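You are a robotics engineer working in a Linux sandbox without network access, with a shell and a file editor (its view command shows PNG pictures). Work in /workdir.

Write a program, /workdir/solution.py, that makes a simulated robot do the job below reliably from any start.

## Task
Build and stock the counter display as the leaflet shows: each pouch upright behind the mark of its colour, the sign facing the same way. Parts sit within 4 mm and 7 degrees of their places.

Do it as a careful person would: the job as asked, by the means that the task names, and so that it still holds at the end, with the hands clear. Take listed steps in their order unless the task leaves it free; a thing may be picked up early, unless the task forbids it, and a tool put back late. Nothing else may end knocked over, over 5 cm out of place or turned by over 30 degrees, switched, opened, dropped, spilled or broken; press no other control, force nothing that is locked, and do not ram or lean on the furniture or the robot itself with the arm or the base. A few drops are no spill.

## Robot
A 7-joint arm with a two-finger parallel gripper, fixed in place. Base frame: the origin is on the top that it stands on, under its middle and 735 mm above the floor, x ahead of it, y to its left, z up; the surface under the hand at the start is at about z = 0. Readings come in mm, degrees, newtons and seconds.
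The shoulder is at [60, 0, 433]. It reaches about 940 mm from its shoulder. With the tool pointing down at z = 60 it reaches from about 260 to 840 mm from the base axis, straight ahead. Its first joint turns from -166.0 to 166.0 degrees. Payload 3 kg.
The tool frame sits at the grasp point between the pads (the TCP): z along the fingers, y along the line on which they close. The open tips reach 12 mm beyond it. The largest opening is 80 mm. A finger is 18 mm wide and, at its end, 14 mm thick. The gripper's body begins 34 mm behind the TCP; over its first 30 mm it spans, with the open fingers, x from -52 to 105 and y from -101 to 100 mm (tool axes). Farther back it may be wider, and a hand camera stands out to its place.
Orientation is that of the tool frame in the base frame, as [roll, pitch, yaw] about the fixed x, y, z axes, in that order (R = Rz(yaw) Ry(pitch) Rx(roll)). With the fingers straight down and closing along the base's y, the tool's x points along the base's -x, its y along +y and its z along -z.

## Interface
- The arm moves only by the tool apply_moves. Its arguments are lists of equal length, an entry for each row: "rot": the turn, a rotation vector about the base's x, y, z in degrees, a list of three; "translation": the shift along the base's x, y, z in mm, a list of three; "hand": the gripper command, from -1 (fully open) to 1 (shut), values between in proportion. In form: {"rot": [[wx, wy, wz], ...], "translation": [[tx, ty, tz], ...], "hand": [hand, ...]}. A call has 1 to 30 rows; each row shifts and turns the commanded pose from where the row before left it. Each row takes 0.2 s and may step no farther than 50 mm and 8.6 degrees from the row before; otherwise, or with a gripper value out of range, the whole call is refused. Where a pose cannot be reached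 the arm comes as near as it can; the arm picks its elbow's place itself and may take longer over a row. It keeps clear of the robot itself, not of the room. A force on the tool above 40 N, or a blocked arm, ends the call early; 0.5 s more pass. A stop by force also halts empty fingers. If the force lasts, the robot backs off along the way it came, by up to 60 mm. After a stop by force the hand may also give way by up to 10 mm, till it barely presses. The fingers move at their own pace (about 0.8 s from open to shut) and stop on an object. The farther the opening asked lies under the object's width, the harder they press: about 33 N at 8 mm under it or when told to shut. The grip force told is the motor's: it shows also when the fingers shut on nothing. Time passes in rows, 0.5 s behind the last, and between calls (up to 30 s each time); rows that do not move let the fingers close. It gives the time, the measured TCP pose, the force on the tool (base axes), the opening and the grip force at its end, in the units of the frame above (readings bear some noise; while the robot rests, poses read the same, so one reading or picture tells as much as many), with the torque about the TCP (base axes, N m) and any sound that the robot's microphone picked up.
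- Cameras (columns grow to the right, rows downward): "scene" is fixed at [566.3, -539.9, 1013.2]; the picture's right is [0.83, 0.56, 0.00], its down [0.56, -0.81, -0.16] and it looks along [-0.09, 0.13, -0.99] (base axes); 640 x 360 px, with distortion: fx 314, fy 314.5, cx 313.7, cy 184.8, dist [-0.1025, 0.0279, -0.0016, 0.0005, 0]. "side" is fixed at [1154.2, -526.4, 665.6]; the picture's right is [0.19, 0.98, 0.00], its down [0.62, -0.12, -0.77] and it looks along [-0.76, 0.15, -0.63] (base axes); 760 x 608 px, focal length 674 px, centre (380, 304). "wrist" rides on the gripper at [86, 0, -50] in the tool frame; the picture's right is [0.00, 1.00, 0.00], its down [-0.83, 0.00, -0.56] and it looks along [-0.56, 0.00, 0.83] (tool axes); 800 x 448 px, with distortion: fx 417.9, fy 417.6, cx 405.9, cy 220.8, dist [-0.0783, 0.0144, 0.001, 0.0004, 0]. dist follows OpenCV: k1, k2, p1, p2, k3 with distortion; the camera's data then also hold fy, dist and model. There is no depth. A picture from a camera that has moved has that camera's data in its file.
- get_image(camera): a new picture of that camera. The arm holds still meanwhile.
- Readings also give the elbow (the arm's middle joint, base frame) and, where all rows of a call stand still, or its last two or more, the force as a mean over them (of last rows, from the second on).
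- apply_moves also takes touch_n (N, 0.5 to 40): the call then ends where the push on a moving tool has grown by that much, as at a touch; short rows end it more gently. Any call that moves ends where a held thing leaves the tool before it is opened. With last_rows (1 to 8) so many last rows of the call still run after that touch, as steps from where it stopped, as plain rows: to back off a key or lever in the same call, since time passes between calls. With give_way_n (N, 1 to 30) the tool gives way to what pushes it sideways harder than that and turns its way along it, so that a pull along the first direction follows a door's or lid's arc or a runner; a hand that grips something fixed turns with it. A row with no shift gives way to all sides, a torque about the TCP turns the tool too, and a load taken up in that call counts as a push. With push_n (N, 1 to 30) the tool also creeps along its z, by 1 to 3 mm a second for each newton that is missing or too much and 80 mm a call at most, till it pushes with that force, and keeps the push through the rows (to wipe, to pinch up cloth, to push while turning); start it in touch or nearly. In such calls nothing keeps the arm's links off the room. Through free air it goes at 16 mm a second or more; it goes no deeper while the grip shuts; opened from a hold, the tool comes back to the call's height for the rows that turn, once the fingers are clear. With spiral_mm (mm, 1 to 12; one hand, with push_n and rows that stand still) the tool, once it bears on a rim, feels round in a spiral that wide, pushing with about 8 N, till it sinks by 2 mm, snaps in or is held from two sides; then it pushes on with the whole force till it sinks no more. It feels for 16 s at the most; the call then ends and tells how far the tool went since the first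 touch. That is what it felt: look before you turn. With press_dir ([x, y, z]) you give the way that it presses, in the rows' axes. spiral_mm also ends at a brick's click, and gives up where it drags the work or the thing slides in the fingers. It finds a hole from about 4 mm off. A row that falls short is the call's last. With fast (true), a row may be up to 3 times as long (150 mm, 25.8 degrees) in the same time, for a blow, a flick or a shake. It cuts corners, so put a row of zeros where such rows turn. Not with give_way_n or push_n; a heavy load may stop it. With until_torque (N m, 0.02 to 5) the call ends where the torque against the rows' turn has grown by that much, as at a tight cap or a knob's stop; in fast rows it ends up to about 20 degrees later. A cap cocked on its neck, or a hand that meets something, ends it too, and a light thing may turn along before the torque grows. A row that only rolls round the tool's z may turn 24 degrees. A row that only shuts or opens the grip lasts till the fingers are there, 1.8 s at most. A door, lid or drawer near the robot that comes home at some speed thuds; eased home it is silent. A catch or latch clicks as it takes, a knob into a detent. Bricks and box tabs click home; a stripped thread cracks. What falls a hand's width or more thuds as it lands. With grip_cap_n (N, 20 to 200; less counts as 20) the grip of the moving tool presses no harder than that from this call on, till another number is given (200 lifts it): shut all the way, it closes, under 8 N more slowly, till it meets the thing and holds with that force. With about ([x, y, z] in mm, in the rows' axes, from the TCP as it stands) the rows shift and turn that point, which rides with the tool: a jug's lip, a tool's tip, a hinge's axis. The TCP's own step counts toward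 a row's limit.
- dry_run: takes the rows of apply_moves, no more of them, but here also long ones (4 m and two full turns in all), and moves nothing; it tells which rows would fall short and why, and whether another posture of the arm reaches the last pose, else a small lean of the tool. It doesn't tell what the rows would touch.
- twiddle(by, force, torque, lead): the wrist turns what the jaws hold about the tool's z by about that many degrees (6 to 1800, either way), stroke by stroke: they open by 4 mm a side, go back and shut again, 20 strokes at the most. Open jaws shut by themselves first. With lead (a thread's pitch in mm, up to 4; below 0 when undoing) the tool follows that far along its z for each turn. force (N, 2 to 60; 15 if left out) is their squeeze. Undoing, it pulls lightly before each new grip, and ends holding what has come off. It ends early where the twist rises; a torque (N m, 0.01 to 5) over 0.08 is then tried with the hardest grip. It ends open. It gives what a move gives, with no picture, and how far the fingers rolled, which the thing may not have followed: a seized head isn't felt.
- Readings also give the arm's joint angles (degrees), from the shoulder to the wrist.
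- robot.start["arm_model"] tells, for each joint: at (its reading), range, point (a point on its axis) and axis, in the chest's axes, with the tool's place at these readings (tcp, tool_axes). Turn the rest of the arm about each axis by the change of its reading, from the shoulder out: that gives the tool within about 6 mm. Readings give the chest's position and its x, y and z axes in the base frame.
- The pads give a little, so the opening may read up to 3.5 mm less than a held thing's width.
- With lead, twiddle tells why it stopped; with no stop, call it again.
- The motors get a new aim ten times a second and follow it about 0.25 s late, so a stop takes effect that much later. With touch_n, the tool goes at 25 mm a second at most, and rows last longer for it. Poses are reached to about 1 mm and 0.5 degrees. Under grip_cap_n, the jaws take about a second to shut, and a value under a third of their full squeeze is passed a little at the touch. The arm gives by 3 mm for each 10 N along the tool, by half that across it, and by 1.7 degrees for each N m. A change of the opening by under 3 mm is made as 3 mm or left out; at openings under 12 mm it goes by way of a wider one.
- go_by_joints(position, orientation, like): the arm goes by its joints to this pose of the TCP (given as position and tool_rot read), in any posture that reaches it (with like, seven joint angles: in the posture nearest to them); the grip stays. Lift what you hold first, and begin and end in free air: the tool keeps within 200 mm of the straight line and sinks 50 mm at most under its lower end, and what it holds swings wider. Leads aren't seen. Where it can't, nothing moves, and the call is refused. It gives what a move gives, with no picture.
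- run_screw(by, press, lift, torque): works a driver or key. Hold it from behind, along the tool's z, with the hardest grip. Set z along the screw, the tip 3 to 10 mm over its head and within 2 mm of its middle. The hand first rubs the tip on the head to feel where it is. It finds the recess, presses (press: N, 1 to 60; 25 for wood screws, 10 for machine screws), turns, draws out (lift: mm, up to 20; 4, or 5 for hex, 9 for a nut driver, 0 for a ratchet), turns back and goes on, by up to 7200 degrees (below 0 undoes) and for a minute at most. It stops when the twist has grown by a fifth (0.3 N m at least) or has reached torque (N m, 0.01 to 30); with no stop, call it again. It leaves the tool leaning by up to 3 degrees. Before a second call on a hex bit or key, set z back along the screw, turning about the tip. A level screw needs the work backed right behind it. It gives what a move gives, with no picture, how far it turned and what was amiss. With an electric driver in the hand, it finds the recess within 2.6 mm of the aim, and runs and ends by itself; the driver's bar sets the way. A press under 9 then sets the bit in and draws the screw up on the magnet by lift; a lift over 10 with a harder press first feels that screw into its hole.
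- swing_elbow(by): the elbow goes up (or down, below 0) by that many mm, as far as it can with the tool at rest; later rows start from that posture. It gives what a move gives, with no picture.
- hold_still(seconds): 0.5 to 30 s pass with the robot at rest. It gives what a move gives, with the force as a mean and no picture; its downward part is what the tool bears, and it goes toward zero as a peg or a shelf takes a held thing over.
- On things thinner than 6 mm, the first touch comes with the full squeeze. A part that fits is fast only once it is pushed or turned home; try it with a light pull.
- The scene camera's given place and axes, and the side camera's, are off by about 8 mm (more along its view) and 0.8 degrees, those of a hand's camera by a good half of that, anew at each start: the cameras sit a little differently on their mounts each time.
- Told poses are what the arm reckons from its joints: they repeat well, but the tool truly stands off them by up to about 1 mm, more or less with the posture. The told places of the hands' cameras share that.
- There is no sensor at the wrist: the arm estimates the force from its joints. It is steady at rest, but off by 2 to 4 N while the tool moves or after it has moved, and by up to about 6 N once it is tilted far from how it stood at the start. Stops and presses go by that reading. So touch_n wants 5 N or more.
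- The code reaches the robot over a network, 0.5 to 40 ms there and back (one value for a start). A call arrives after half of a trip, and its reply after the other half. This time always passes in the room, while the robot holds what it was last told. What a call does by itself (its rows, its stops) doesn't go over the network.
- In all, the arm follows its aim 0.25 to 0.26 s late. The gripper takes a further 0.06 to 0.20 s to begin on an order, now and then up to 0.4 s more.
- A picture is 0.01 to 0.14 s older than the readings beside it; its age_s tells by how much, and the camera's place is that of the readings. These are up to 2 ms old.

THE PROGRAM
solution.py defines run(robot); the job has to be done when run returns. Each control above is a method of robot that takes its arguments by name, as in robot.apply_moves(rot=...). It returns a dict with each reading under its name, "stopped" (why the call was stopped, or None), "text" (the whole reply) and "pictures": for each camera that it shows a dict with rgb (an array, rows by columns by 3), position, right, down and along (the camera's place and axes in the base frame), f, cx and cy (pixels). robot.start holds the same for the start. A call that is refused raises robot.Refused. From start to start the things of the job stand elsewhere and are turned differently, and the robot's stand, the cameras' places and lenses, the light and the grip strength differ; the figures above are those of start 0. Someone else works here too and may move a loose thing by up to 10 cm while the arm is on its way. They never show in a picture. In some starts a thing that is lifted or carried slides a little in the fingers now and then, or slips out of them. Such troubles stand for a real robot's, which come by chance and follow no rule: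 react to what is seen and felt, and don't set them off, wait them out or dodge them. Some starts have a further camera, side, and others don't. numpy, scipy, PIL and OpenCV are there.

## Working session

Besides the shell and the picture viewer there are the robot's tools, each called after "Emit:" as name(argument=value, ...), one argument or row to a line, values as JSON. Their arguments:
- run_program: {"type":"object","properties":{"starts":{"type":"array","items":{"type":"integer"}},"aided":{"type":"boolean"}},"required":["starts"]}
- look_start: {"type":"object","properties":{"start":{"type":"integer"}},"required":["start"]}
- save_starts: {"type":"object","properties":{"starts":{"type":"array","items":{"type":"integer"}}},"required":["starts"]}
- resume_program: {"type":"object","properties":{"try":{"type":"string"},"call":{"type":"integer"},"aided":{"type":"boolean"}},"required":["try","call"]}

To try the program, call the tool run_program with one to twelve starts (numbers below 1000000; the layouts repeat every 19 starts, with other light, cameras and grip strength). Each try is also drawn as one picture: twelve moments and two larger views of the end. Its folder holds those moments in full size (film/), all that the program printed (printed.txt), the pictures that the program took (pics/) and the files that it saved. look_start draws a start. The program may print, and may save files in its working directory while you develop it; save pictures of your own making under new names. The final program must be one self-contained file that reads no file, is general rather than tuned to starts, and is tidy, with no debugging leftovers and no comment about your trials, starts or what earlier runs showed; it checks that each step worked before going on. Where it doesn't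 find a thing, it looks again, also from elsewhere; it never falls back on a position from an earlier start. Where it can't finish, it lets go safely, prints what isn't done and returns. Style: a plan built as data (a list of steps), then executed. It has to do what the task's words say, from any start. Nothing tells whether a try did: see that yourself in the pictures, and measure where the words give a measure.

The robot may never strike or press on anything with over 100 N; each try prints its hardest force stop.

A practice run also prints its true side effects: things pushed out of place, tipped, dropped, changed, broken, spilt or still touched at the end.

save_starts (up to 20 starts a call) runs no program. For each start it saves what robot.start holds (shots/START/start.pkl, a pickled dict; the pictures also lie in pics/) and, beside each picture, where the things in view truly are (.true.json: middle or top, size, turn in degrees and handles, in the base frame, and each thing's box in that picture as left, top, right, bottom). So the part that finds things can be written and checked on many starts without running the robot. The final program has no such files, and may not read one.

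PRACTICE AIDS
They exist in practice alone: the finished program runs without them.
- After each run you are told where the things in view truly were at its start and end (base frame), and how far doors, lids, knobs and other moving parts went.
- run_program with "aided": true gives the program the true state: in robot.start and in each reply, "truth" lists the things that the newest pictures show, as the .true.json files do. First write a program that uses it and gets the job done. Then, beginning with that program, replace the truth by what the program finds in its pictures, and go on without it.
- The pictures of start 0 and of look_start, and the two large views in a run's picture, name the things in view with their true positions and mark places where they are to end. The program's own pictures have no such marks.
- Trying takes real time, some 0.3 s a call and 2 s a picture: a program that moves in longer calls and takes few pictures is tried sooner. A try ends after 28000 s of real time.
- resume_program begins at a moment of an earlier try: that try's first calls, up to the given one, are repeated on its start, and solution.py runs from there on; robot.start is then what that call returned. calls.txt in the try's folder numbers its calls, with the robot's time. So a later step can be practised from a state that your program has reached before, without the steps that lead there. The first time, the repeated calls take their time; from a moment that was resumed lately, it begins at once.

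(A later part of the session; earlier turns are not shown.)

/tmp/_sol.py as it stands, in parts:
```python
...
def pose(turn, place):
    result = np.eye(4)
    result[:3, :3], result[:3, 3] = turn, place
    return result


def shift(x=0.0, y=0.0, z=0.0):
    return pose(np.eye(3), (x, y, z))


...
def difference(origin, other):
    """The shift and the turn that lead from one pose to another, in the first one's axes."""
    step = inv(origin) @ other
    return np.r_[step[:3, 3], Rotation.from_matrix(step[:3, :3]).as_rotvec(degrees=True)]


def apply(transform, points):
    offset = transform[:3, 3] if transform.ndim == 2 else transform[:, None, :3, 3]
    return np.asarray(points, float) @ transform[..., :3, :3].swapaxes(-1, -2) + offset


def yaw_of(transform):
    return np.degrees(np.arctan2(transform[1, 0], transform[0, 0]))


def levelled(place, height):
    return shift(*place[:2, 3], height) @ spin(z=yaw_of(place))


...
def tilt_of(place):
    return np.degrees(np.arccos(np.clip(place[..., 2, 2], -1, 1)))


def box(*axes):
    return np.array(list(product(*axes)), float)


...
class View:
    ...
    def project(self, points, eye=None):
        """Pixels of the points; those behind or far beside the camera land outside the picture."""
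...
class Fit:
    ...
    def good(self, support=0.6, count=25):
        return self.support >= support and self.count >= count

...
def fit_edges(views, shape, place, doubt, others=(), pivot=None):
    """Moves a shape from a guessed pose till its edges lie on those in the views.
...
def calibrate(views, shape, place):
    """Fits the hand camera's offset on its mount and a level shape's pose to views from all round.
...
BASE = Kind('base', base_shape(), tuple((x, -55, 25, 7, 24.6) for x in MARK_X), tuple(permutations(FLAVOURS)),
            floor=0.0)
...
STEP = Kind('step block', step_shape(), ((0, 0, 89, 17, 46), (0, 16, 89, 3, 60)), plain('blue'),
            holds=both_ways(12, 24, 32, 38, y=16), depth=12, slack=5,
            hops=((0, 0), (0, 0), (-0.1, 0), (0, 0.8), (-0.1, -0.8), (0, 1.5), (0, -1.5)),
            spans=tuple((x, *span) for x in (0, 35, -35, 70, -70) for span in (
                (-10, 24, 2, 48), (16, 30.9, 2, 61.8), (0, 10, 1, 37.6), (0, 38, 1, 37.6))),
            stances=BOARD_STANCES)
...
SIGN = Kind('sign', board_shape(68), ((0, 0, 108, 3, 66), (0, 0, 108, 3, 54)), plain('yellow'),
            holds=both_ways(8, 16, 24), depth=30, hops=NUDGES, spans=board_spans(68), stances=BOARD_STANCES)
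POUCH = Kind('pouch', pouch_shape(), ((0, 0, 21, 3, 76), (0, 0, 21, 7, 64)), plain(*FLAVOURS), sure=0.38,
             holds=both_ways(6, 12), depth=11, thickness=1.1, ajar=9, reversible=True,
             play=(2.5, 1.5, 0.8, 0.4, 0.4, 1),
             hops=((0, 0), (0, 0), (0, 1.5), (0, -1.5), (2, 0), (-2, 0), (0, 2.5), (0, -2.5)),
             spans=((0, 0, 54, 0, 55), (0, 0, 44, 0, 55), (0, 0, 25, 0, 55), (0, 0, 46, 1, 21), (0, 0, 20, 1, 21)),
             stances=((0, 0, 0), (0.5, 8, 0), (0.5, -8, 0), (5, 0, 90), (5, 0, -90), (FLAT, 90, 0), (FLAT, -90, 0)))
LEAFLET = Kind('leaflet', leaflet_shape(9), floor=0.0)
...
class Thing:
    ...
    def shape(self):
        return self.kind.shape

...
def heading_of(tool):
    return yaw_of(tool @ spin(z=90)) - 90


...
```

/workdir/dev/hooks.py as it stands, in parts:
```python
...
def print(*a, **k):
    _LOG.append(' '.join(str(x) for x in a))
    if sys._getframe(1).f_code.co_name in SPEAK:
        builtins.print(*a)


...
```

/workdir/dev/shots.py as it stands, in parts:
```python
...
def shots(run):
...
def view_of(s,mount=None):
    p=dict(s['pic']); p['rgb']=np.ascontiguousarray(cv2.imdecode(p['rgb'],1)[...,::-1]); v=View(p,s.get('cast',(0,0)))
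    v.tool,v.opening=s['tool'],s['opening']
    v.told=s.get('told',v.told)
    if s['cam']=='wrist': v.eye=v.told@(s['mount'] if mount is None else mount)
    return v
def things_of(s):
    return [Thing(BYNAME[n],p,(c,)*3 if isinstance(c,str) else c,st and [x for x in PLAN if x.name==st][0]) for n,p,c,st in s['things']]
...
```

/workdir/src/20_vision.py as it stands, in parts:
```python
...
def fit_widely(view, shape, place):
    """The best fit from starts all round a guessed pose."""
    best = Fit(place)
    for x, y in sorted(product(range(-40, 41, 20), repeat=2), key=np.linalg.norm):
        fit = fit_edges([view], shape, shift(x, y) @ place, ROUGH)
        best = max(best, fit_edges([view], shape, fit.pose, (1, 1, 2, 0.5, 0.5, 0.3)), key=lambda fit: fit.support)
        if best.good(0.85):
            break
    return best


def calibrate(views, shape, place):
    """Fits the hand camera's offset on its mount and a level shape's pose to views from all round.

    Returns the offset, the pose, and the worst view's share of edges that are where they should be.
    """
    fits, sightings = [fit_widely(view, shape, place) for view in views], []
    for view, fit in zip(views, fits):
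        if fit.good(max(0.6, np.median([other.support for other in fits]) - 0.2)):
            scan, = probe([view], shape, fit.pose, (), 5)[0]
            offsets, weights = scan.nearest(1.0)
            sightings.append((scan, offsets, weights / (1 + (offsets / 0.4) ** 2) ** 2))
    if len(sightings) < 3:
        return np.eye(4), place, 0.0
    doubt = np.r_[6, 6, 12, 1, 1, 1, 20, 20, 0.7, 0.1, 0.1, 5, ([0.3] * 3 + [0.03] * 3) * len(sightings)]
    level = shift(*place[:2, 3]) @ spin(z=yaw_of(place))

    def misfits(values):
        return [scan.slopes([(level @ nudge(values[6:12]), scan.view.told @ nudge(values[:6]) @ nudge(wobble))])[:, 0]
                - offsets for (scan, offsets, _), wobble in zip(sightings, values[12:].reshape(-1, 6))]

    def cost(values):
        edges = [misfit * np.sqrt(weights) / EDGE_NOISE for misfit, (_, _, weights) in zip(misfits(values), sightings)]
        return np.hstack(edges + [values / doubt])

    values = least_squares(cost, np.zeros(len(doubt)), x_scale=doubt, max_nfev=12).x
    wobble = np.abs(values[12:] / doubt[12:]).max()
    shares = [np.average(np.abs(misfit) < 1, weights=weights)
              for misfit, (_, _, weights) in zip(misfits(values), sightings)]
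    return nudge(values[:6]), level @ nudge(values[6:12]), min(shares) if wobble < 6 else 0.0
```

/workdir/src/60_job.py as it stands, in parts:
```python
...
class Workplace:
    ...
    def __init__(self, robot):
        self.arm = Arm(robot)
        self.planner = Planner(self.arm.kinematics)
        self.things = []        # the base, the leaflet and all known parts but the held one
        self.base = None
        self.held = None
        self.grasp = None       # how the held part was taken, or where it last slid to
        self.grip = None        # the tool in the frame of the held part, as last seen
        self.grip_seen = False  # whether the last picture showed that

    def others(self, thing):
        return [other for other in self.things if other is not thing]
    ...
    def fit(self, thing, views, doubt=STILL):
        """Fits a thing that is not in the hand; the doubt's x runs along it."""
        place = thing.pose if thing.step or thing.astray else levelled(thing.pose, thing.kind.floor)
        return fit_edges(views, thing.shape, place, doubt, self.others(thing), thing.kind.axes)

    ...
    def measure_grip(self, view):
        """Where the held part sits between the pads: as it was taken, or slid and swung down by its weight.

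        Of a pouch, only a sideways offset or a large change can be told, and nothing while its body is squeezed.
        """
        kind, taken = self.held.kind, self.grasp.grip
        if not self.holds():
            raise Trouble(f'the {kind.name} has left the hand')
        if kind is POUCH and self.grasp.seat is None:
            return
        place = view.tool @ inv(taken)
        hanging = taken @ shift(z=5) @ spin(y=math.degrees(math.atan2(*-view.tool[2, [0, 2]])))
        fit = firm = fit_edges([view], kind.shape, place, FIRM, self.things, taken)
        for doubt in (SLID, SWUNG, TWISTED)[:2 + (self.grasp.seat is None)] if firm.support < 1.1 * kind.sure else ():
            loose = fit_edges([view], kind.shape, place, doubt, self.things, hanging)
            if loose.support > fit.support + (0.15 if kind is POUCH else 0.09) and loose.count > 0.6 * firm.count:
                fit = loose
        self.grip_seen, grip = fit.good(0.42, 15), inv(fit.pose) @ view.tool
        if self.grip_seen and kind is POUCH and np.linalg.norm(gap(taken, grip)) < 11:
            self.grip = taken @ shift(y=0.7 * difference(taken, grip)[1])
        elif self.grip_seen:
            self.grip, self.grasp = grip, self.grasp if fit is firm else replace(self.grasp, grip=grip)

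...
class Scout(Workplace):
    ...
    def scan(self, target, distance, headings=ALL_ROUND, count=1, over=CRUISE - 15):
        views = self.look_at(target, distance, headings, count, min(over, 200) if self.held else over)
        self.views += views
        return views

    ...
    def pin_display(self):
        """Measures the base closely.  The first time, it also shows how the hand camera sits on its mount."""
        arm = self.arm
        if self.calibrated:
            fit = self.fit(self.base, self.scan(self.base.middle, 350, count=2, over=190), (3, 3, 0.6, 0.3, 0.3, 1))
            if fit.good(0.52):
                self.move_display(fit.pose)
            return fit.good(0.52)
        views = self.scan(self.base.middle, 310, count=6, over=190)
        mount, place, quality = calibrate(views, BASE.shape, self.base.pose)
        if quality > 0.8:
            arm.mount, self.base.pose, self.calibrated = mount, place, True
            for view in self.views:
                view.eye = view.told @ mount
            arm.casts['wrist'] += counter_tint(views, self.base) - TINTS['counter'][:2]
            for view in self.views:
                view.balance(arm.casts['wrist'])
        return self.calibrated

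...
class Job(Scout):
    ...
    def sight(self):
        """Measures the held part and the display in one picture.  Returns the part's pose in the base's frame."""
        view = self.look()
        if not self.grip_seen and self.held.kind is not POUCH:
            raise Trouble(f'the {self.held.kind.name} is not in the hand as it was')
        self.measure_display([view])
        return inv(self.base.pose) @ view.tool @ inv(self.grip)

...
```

```bash
cd /workdir; cat > /tmp/w2.py <<'E'
import sys,re; sys.path.insert(0,'/workdir/dev')
from shots import *
S=shots('049/316')
n=next(i for i,s in enumerate(S) if 'take' in s['stack'])
T=things_of(S[n]); mount=S[n]['mount']
for i,s in enumerate(S[:n]):
    if s['cam']!='wrist': continue
    v=view_of(s,mount); out=[]
    for t in T:
        if t.kind in (BASE,STEP,SIGN):
            f=fit_edges([v],t.shape,levelled(t.pose,t.kind.floor),(2,2,2,.1,.1,.3),[o for o in T if o is not t])
            if f.good(.7,100):
                m=shift(*t.shape.middle); dd=(f.pose@m-levelled(t.pose,t.kind.floor)@m)[:3,3]; px=v.project(apply(f.pose,t.shape.middle))-v.project(apply(levelled(t.pose,t.kind.floor),t.shape.middle))
                out.append(f'{t.kind.name} {dd} px {px} s={f.support:.2f}')
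    print(i,v.tool[:3,3].round(),'head %.0f tilt %.0f'%(heading_of(v.tool),180-tilt_of(v.tool)),*out,sep=' | ')
E
python3 /tmp/w2.py
```

```text
1 | [ 466. -358.  366.] | head 0 tilt 8 | base [-0.12 -0.07 -0.49] px [-0.06 -0.21] s=0.99 | step block [ 1.35 -3.28 -0.66] px [-2.58  0.53] s=0.84
2 | [ 523. -407.  230.] | head -210 tilt 4 | base [-0.07  0.04  0.13] px [0.01 0.18] s=1.00 | sign [0.09 4.23 2.08] px [-3.04  2.65] s=0.83
3 | [ 497. -432.  230.] | head -240 tilt 4 | base [-0.02 -0.11 -0.03] px [ 0.1  -0.12] s=0.99 | sign [-0.4   3.79  1.93] px [-1.89  3.69] s=0.93
4 | [ 425. -433.  230.] | head 60 tilt 4 | base [ 0.16  0.13 -0.38] px [-0.12 -0.05] s=0.99 | step block [ 1.97 -2.65 -0.83] px [-3.6  -1.87] s=0.99
5 | [ 436. -370.  240.] | head 0 tilt 8 | base [-0.06 -0.03 -0.17] px [-0.04 -0.15] s=0.98 | step block [ 1.63 -3.13 -0.19] px [-3.07  0.93] s=0.88
6 | [ 425. -308.  230.] | head -60 tilt 4 | base [-0.12  0.11  0.05] px [-0.07 -0.15] s=0.98 | step block [ 1.27 -3.13  0.19] px [-1.34  2.18] s=0.80
7 | [ 497. -308.  230.] | head -120 tilt 4 | base [ 0.03 -0.08  0.32] px [0.09 0.29] s=1.00 | sign [-2.76  4.5   0.25] px [-5.88 -1.54] s=0.90
9 | [ 690. -454.  364.] | head 60 tilt 4 | base [-0.05  2.66  0.42] px [0.83 2.96] s=1.00 | step block [ 0.34  0.12 -0.09] px [-0.26  0.28] s=1.00
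10 | [ 694. -342.  383.] | head -0 tilt 8 | step block [ 0.11 -0.53 -0.31] px [-0.45  0.05] s=0.97
11 | [ 754. -213.  363.] | head -90 tilt 4 | base [-1.64  3.32 -0.04] px [-2.4  -2.43] s=1.00 | step block [-0.73  0.07 -0.15] px [-0.62 -0.12] s=0.87
13 | [ 183. -601.  305.] | head -255 tilt 16 | base [ 2.52 -2.48 -2.97] px [-1.91 -4.24] s=0.92 | sign [-0.46  1.09 -0.23] px [0.16 0.49] s=0.98
14 | [  75. -432.  358.] | head 15 tilt 8 | base [ 1.33 -4.73 -1.15] px [-3.5  -0.61] s=0.89 | sign [-1.35  0.27 -0.51] px [ 0.62 -1.37] s=0.93
15 | [ 192. -401.  358.] | head -165 tilt 8 | sign [-1.33  1.44  0.71] px [-1.82  1.16] s=0.83
17 | [ 640. -446.  358.] | head 90 tilt 4 | base [-0.56  1.75  0.  ] px [0.11 1.61] s=1.00 | step block [ 0.16 -1.11 -0.07] px [-0.32 -1.33] s=1.00
18 | [ 588. -347.  378.] | head 30 tilt 8 | base [-0.79  1.23 -0.35] px [ 1.55 -0.02] s=1.00 | step block [ 0.09 -1.78  0.44] px [-1.75 -0.6 ] s=0.75
19 | [ 672. -263.  377.] | head -120 tilt 8 | base [-1.44  2.52  0.42] px [-2.24 -0.81] s=1.00 | step block [-0.55 -0.77 -0.28] px [-0.24  0.63] s=0.97 | sign [-2.87  7.14  1.21] px [-5.83 -1.98] s=0.83
21 | [ 127. -605.  305.] | head -255 tilt 16 | base [ 2.89 -2.92 -3.15] px [-2.37 -4.74] s=0.91 | sign [-0.35  1.16 -0.89] px [0.22 0.08] s=0.99
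22 | [  34. -462.  359.] | head 45 tilt 8 | base [ 2.29 -5.01 -0.8 ] px [-3.72 -1.51] s=0.95 | sign [-0.23 -0.13 -0.43] px [ 0.06 -0.41] s=0.99
23 | [ 135. -404.  358.] | head -165 tilt 8 | sign [0.03 0.35 1.02] px [-0.52  0.11] s=0.81
25 | [ 470. -484.  331.] | head -240 tilt 4 | base [ 0.51 -0.15 -0.73] px [-0.34 -0.7 ] s=0.98 | sign [-0.66  3.83  1.16] px [-1.54  2.73] s=0.92
26 | [ 376. -426.  351.] | head 60 tilt 8 | base [ 0.73 -1.1  -0.8 ] px [-1.09 -0.81] s=0.97 | step block [ 1.94 -3.71 -0.34] px [-3.45 -1.93] s=0.99 | sign [-1.06  2.92  1.18] px [2.77 2.61] s=0.96
27 | [ 471. -261.  331.] | head -120 tilt 4 | base [-0.49 -0.41  0.15] px [-0.24  0.62] s=0.99 | step block [ 0.2  -2.69  1.3 ] px [1.4  3.02] s=0.92 | sign [-2.67  4.42  0.48] px [-4.61 -1.2 ] s=0.84
```

```bash
cd /workdir; cat > /tmp/w3.py <<'E'
import sys,re; sys.path.insert(0,'/workdir/dev')
from shots import *
for run in sys.argv[1:]:
    S=shots(run)
    n=next(i for i,s in enumerate(S) if 'take' in s['stack'])
    T=things_of(S[n]); mount=S[n]['mount']; base=T[0]
    W=[i for i in range(8,n) if S[i]['cam']=='wrist']
    extra=[]
    for i in W:
        v=view_of(S[i],mount); f=fit_edges([v],BASE.shape,base.pose,(4,4,2,.1,.1,.3),T[1:])
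        if f.good(.9,200): extra.append(i)
    extra=extra[:4]
    m,p,q=calibrate([view_of(S[i],np.eye(4)) for i in [2,3,4,5,6,7]+extra],BASE.shape,base.pose)
    print(run,'old',difference(np.eye(4),mount),'yaw %.2f'%yaw_of(base.pose),'new',difference(np.eye(4),m),'yaw %.2f q %.2f'%(yaw_of(p),q),extra)
    for mm in (mount,m):
        out=defaultdict(list)
        for k in range(0,len(W)-2,3):
            V=[view_of(S[i],mm) for i in W[k:k+3]]
            for t in T[1:]:
                if t.kind is LEAFLET: continue
                if np.linalg.norm(V[0].project(t.middle)-V[0].centre)>220: continue
                f=fit_edges(V,t.shape,levelled(t.pose,t.kind.floor),(3,3,.6,.3,.3,1),[o for o in T if o is not t],t.kind.axes)
                if f.witnesses>1: out[t.kind.name].append(f.support)
        print('    ',' '.join(f'{k} {np.mean(x):.2f}' for k,x in sorted(out.items())),flush=True)
E
export OMP_NUM_THREADS=1 OPENBLAS_NUM_THREADS=1; python3 /tmp/w3.py 049/316 041/122 042/127 039/116 > /tmp/a.txt 2>&1 & python3 /tmp/w3.py 040/123 040/120 037/101 044/130 > /tmp/b.txt 2>&1; wait; cat /tmp/a.txt /tmp/b.txt; grep -n "def vantages" -A32 src/40_planner.py
```

```text
049/316 old [-2.36 -3.56 -4.57  0.26  0.32  0.36] yaw 77.64 new [-3.92 -3.58 -4.43  0.25  0.69 -0.19] yaw 78.30 q 1.00 [9, 11, 13, 17]
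     pouch 0.69 rail 0.79 side 0.73 sign 0.77 step block 0.90
     pouch 0.70 rail 0.92 side 0.84 sign 0.92 step block 0.94
041/122 old [ 0.7   2.2  -3.12  0.3   0.31  0.45] yaw -0.54 new [-0.8   2.7  -3.52  0.29  0.63  0.02] yaw 0.00 q 1.00 [9, 11, 13, 14]
     pouch 0.64 rail 0.78 side 0.80 sign 0.85 step block 0.77
     pouch 0.66 rail 0.86 side 0.83 sign 0.91 step block 0.84
042/127 old [ 6.01 -1.51 13.8   0.19 -0.31 -0.17] yaw -28.65 new [ 4.93 -1.45 13.68  0.17 -0.04 -0.64] yaw -28.10 q 1.00 [14, 17, 19, 21]
     pouch 0.60 rail 0.81 side 0.77 sign 0.79 step block 0.89
     pouch 0.60 rail 0.89 side 0.79 sign 0.87 step block 0.92
039/116 old [ 0.96  3.96 -3.48 -0.06 -0.19  0.07] yaw 76.89 new [ 0.22  3.9  -3.24 -0.05  0.   -0.22] yaw 77.24 q 1.00 [9, 11, 13, 14]
     pouch 0.64 rail 0.90 side 0.79 sign 0.84 step block 0.88
     pouch 0.66 rail 0.91 side 0.83 sign 0.84 step block 0.93
040/123 old [-0.01  0.32  3.39  0.05 -0.02  0.19] yaw 18.77 new [-0.7   0.22  3.53  0.08  0.19 -0.13] yaw 19.15 q 1.00 [9, 11, 13, 14]
     pouch 0.71 rail 0.70 side 0.86 sign 0.84 step block 0.90
     pouch 0.72 rail 0.79 side 0.90 sign 0.95 step block 0.96
040/120 old [-1.9   2.7   6.95  0.58 -0.24  0.29] yaw 73.55 new [-2.81  2.61  6.99  0.54 -0.03  0.02] yaw 73.90 q 1.00 [9, 11, 13, 14]
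     pouch 0.58 rail 0.81 side 0.73 sign 0.82 step block 0.76
     pouch 0.61 rail 0.90 side 0.77 sign 0.89 step block 0.79
037/101 old [-0.44  4.31 -6.1  -0.15 -0.09  0.48] yaw 73.20 new [-2.08  4.05 -6.02 -0.15  0.34 -0.14] yaw 73.96 q 1.00 [9, 11, 13, 14]
     pouch 0.67 rail 0.82 side 0.85 sign 0.86 step block 0.88
     pouch 0.71 rail 0.92 side 0.86 sign 0.89 step block 0.94
044/130 old [-0.73 -1.42 17.19 -0.02 -0.26  0.25] yaw 116.55 new [-0.78 -1.51 17.38 -0.   -0.23  0.21] yaw 116.60 q 1.00 [9, 11, 13]
     pouch 0.69 rail 0.95 side 0.88 sign 0.92 step block 0.90
     pouch 0.69 rail 0.94 side 0.87 sign 0.91 step block 0.91
354:    def vantages(self, target, distance, headings, camera, hand, cloud, count, over):
355-        """Tool poses over a height that show a point from far apart; the first headings are preferred.
356-
357-        camera is the pose, in the tool's frame, whose z runs through where the point is to be in the picture.
358-        """
359-        tools, costs = [], []
360-        for (rank, heading), pitch, stretch in product(enumerate(headings), (-8, -20, 4, 16, -32, 28), (1, 1.2, 1.45)):
361-            turn = hand_turn(heading, pitch)
362-            tools.append(shift(*target - apply(turn @ camera, (0, 0, distance * stretch))) @ turn)
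363-            costs.append(0.1 * rank + ((pitch + 8) / 20) ** 2 + 6 * (stretch - 1))
364-        tools = np.array(tools)
365-        costs = costs + self.kinematics.solve(tools)[1]
366-        sights = (tools @ camera)[:, :3, 2]
367-        chosen = []
368-        while len(chosen) < count and np.isfinite(costs.min()):
369-            best = costs.argmin()
370-            costs[best] = np.inf
371-            tool = tools[best]
372-            if hand.lowest(tool) > over and hand.keeps_to(tool, target) and hand.room(tool, cloud, 30) >= 30:
373-                chosen.append(tool)
374-                costs += 6 * np.exp(-(np.linalg.norm(sights - sights[best], axis=1) / 0.45) ** 2)
375-        return chosen
```

```bash
cd /workdir; grep -n "def keeps_to" -A8 src/40_planner.py; python3 - <<'E'
import sys; sys.path.insert(0,'/workdir/dev'); from ed import *
sub('20_vision.py','''        best = max(best, fit_edges([view], shape, fit.pose, (1, 1, 2, 0.5, 0.5, 0.3)), key=lambda fit: fit.support)
        if best.good(0.85):
''','''        fit = fit_edges([view], shape, fit.pose, (1, 1, 2, 0.5, 0.5, 0.3))
        best = fit if fit.good(best.support, 150) else best
        if best.good(0.85):
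''')
sub('20_vision.py','''    Returns the offset, the pose, and the worst view's share of edges that are where they should be.
''','''    Some views must show the shape off their middle, or a turn of the camera passes for one of the shape.
    Returns the offset, the pose, and the worst view's share of edges that are where they should be.
''')
sub('60_job.py',"""        views = self.scan(self.base.middle, 310, count=6, over=190)
""","""        views = self.scan(self.base.middle, 310, count=5, over=190)
        for aside in apply(self.base.pose, box((0,), (-150, 150), (0,))):
            views += self.scan(aside, 420, count=2)
""")
sub('60_job.py',"""        self.grip_seen = False  # whether the last picture showed that
""","""        self.grip_seen = False  # whether the last picture showed that
        self.grip_lost = False  # whether it should have, but did not
""")
sub('60_job.py',"""        if self.grip_seen and kind is POUCH and np""","""        self.grip_lost = not self.grip_seen and firm.count > 25 and kind is not POUCH
        if self.grip_seen and kind is POUCH and np""")
sub('60_job.py',"if not self.grip_seen and self.held.kind is not POUCH:","if self.grip_lost:")
E
dev/build.sh; awk 'length>120' src/*.py
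```

```text
46:    def keeps_to(self, tool, target):
47-        """Whether the hand stays over its work: low down only close to it."""
48-        corners = self.corners(tool)
49-        aside = np.linalg.norm(corners[:, :2] - target[:2], axis=1)
50-        return (aside < np.where(corners[:, 2] > CRUISE - 15, 330, 150 + 0.3 * corners[:, 2])).all()
51-
52-
53-@dataclass
54-class Grasp:
2412 solution.py
```

Emit:
run_program(
  starts=[302,323,348,343],
)

```text
start 302: the program ran to its end; ended at 1942 s after 1087 calls; force stops 0; side effects: none; picture: runs/050_start302/film.png
truly, at the start (base frame, mm): display base middle [362.0, -393.0, 12.0], turned 95.0 degrees; display side middle [259.0, -723.0, 90.0], turned 92.0 degrees; display side middle [257.0, -633.0, 90.0], turned 92.0 degrees; blue step block middle [450.0, -80.0, 37.0], turned 73.0 degrees; pink rail middle [471.0, -667.0, 24.0], turned 92.0 degrees; pink rail middle [431.0, -668.0, 24.0], turned 92.0 degrees; pink rail middle [391.0, -669.0, 24.0], turned 92.0 degrees; yellow sign board middle [351.0, -670.0, 40.0], turned 92.0 degrees; chilli pouch middle [367.0, -139.0, 52.0], turned 73.0 degrees; lime pouch middle [390.0, -62.0, 52.0], turned 73.0 degrees; cheese pouch middle [413.0, 14.0, 52.0], turned 73.0 degrees; cheese pouch middle [290.0, -115.0, 52.0], turned 73.0 degrees; chilli pouch middle [313.0, -39.0, 52.0], turned 73.0 degrees; lime pouch middle [337.0, 38.0, 52.0], turned 73.0 degrees; pouch tray middle [347.0, -49.0, 13.0], turned 73.0 degrees
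truly, at the end (base frame, mm): display base middle [361.0, -393.0, 12.0], turned 95.0 degrees; display side middle [353.0, -298.0, 94.0], turned 95.0 degrees; display side middle [370.0, -488.0, 94.0], turned 95.0 degrees; blue step block middle [353.0, -394.0, 47.0], turned 95.0 degrees; pink rail middle [401.0, -389.0, 48.0], turned 95.0 degrees; pink rail middle [369.0, -393.0, 88.0], turned 95.0 degrees; pink rail middle [337.0, -394.0, 123.0], turned 95.0 degrees; yellow sign board middle [321.0, -396.0, 176.0], turned 95.0 degrees; chilli pouch middle [379.0, -333.0, 70.0], turned -85.0 degrees; lime pouch middle [391.0, -450.0, 70.0], turned 95.0 degrees; cheese pouch middle [385.0, -390.0, 70.0], turned 95.0 degrees; cheese pouch middle [353.0, -394.0, 110.0], turned 95.0 degrees; chilli pouch middle [347.0, -337.0, 110.0], turned -84.0 degrees; lime pouch middle [358.0, -454.0, 110.0], turned -85.0 degrees; counter display leaflet middle [55.0, -367.0, 133.0], turned 88.0 degrees; pouch tray middle [347.0, -49.0, 13.0], turned 73.0 degrees
Setback: a move was stopped: stopped in row 4: the held thing left the tool; the commanded pose is now the measured one
Setback: the fingers met something at the rail
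Setback: the fingers met something at the rail
Setback: the rail is not where it was
The display is done.
   base [ 361.6 -394.4] 95.3 marks ('green', 'yellow', 'red')
END calls 1087 pics 232 time 1941.5 cpu 352

start 323: the program ran to its end; ended at 1724 s after 877 calls; force stops 4, the hardest at 44 N; side effects: none; picture: runs/050_start323/film.png
truly, at the start (base frame, mm): display base middle [481.0, -293.0, 12.0], turned 82.0 degrees; display side middle [153.0, -216.0, 90.0], turned 4.0 degrees; display side middle [242.0, -211.0, 90.0], turned 4.0 degrees; blue step block middle [730.0, -412.0, 37.0], turned -3.0 degrees; pink rail middle [216.0, -426.0, 24.0], turned 4.0 degrees; pink rail middle [214.0, -386.0, 24.0], turned 4.0 degrees; pink rail middle [211.0, -346.0, 24.0], turned 4.0 degrees; yellow sign board middle [209.0, -306.0, 40.0], turned 4.0 degrees; chilli pouch middle [653.0, -344.0, 52.0], turned -3.0 degrees; lime pouch middle [733.0, -349.0, 52.0], turned -3.0 degrees; cheese pouch middle [813.0, -353.0, 52.0], turned -3.0 degrees; cheese pouch middle [657.0, -265.0, 52.0], turned -3.0 degrees; chilli pouch middle [737.0, -269.0, 52.0], turned -3.0 degrees; lime pouch middle [817.0, -273.0, 52.0], turned -3.0 degrees; display parts tray middle [208.0, -301.0, 13.0], turned 4.0 degrees; counter display leaflet middle [444.0, -18.0, 133.0], turned -1.0 degrees
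truly, at the end (base frame, mm): display base middle [479.0, -293.0, 12.0], turned 81.0 degrees; display side middle [-46.0, -247.0, 3.0], turned -178.0 degrees; display side middle [464.0, -387.0, 94.0], turned 81.0 degrees; blue step block middle [730.0, -412.0, 37.0], turned -3.0 degrees; pink rail middle [216.0, -426.0, 24.0], turned 4.0 degrees; pink rail middle [214.0, -386.0, 24.0], turned 4.0 degrees; pink rail middle [211.0, -346.0, 24.0], turned 4.0 degrees; yellow sign board middle [209.0, -306.0, 40.0], turned 4.0 degrees; chilli pouch middle [653.0, -344.0, 52.0], turned -3.0 degrees; lime pouch middle [733.0, -349.0, 52.0], turned -3.0 degrees; cheese pouch middle [813.0, -353.0, 52.0], turned -3.0 degrees; cheese pouch middle [657.0, -265.0, 52.0], turned -3.0 degrees; chilli pouch middle [737.0, -269.0, 52.0], turned -3.0 degrees; lime pouch middle [817.0, -273.0, 52.0], turned -3.0 degrees; yellow t-shirt middle [-236.0, -250.0, 33.0], its own corners (two of the hem, then the upper outer ends) [[-176.0, -227.0, 1.0], [-227.0, -274.0, 1.0], [-344.0, -241.0, 1.0], [-260.0, -212.0, 1.0]], the middle of its top edge [-252.0, -227.0, 71.0], 17% lying open
Setback: the right side will not go in
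Setback: a move was stopped: the arm fell short
Setback: a move was stopped: the arm fell short
Setback: the side is not where it was
Setback: the side is not where it was
Setback: a move was stopped: stopped in row 4: the held thing left the tool; the commanded pose is now the measured one
Setback: the fingers did not get the side
Setback: the fingers did not get the side
Setback: the fingers did not get the side
Setback: a move was stopped: stopped in row 1: the force on the tool passed its limit at 44 N (the readings are from after the stop); the commanded pose is now the measured one
Not done: right side, step block, front rail, middle rail, back rail, back middle pouch, back left pouch, back right pouch, front middle pouch, front left pouch, front right pouch, sign
   base [ 479.1 -293.5] 80.9 marks ('green', 'yellow', 'red')
END calls 877 pics 211 time 1724.2 cpu 394

start 348: the program ran to its end; ended at 1135 s after 692 calls; force stops 0; side effects: none; picture: runs/050_start348/film.png
truly, at the start (base frame, mm): display base middle [349.0, -387.0, 12.0], turned 74.0 degrees; display side middle [-16.0, -275.0, 90.0], turned 11.0 degrees; display side middle [73.0, -259.0, 90.0], turned 11.0 degrees; blue step block middle [597.0, -469.0, 37.0], turned -10.0 degrees; pink rail middle [73.0, -475.0, 24.0], turned 11.0 degrees; pink rail middle [65.0, -436.0, 24.0], turned 11.0 degrees; pink rail middle [58.0, -397.0, 24.0], turned 11.0 degrees; yellow sign board middle [51.0, -357.0, 40.0], turned 11.0 degrees; chilli pouch middle [529.0, -393.0, 52.0], turned -10.0 degrees; lime pouch middle [608.0, -407.0, 52.0], turned -10.0 degrees; cheese pouch middle [686.0, -420.0, 52.0], turned -10.0 degrees; cheese pouch middle [542.0, -314.0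, 52.0], turned -10.0 degrees; chilli pouch middle [621.0, -328.0, 52.0], turned -10.0 degrees; lime pouch middle [700.0, -341.0, 52.0], turned -10.0 degrees; display parts tray middle [50.0, -353.0, 13.0], turned 11.0 degrees
truly, at the end (base frame, mm): display base middle [347.0, -386.0, 12.0], turned 74.0 degrees; display side middle [321.0, -478.0, 94.0], turned 74.0 degrees; display side middle [373.0, -295.0, 94.0], turned 74.0 degrees; blue step block middle [340.0, -384.0, 47.0], turned 74.0 degrees; pink rail middle [386.0, -398.0, 48.0], turned 74.0 degrees; pink rail middle [355.0, -389.0, 88.0], turned 74.0 degrees; pink rail middle [324.0, -381.0, 123.0], turned 74.0 degrees; yellow sign board middle [309.0, -374.0, 176.0], turned 74.0 degrees; chilli pouch middle [387.0, -335.0, 70.0], turned 74.0 degrees; lime pouch middle [355.0, -449.0, 70.0], turned 74.0 degrees; cheese pouch middle [370.0, -393.0, 70.0], turned -106.0 degrees; cheese pouch middle [339.0, -385.0, 110.0], turned 74.0 degrees; chilli pouch middle [356.0, -327.0, 110.0], turned 74.0 degrees; lime pouch middle [323.0, -441.0, 110.0], turned 74.0 degrees; counter display leaflet middle [456.0, -42.0, 133.0], turned -7.0 degrees; pouch tray middle [615.0, -362.0, 13.0], turned -10.0 degrees
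The display is done.
   base [ 346.7 -385.4] 73.9 marks ('green', 'yellow', 'red')
END calls 692 pics 144 time 1135.0 cpu 177

start 343: the program ran to its end; ended at 1877 s after 1155 calls; force stops 0; side effects: none; picture: runs/050_start343/film.png
truly, at the start (base frame, mm): display base middle [426.0, -286.0, 12.0], turned 78.0 degrees; display side middle [56.0, -221.0, 90.0], turned 2.0 degrees; display side middle [146.0, -218.0, 90.0], turned 2.0 degrees; blue step block middle [671.0, -396.0, 37.0], turned -5.0 degrees; pink rail middle [113.0, -432.0, 24.0], turned 2.0 degrees; pink rail middle [112.0, -392.0, 24.0], turned 2.0 degrees; pink rail middle [110.0, -352.0, 24.0], turned 2.0 degrees; yellow sign board middle [109.0, -312.0, 40.0], turned 2.0 degrees; chilli pouch middle [597.0, -326.0, 52.0], turned -5.0 degrees; lime pouch middle [677.0, -334.0, 52.0], turned -5.0 degrees; cheese pouch middle [756.0, -341.0, 52.0], turned -5.0 degrees; cheese pouch middle [604.0, -247.0, 52.0], turned -5.0 degrees; chilli pouch middle [684.0, -254.0, 52.0], turned -5.0 degrees; lime pouch middle [764.0, -261.0, 52.0], turned -5.0 degrees; display parts tray middle [109.0, -307.0, 13.0], turned 2.0 degrees
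truly, at the end (base frame, mm): display base middle [427.0, -284.0, 12.0], turned 76.0 degrees; display side middle [450.0, -192.0, 94.0], turned 76.0 degrees; display side middle [404.0, -377.0, 94.0], turned 76.0 degrees; blue step block middle [419.0, -283.0, 47.0], turned 76.0 degrees; pink rail middle [466.0, -293.0, 48.0], turned 76.0 degrees; pink rail middle [435.0, -286.0, 88.0], turned 76.0 degrees; pink rail middle [404.0, -278.0, 123.0], turned -104.0 degrees; yellow sign board middle [388.0, -275.0, 176.0], turned 76.0 degrees; chilli pouch middle [432.0, -225.0, 110.0], turned 76.0 degrees; lime pouch middle [436.0, -347.0, 70.0], turned 76.0 degrees; cheese pouch middle [419.0, -281.0, 110.0], turned 76.0 degrees; cheese pouch middle [451.0, -290.0, 70.0], turned 76.0 degrees; chilli pouch middle [465.0, -232.0, 70.0], turned 75.0 degrees; lime pouch middle [405.0, -339.0, 110.0], turned 76.0 degrees; counter display leaflet middle [394.0, -5.0, 133.0], turned -4.0 degrees; pouch tray middle [681.0, -289.0, 13.0], turned -5.0 degrees
Setback: the right side will not go in
Setback: the right side will not go in
Setback: a move was stopped: stopped in row 6: the held thing left the tool; the commanded pose is now the measured one
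Setback: the step block is not where it was
Setback: the step block is not where it was
Setback: the step block is not where it was
The display is done.
   base [ 427.  -283.8] 76.1 marks ('green', 'yellow', 'red')
END calls 1155 pics 246 time 1876.6 cpu 288
```

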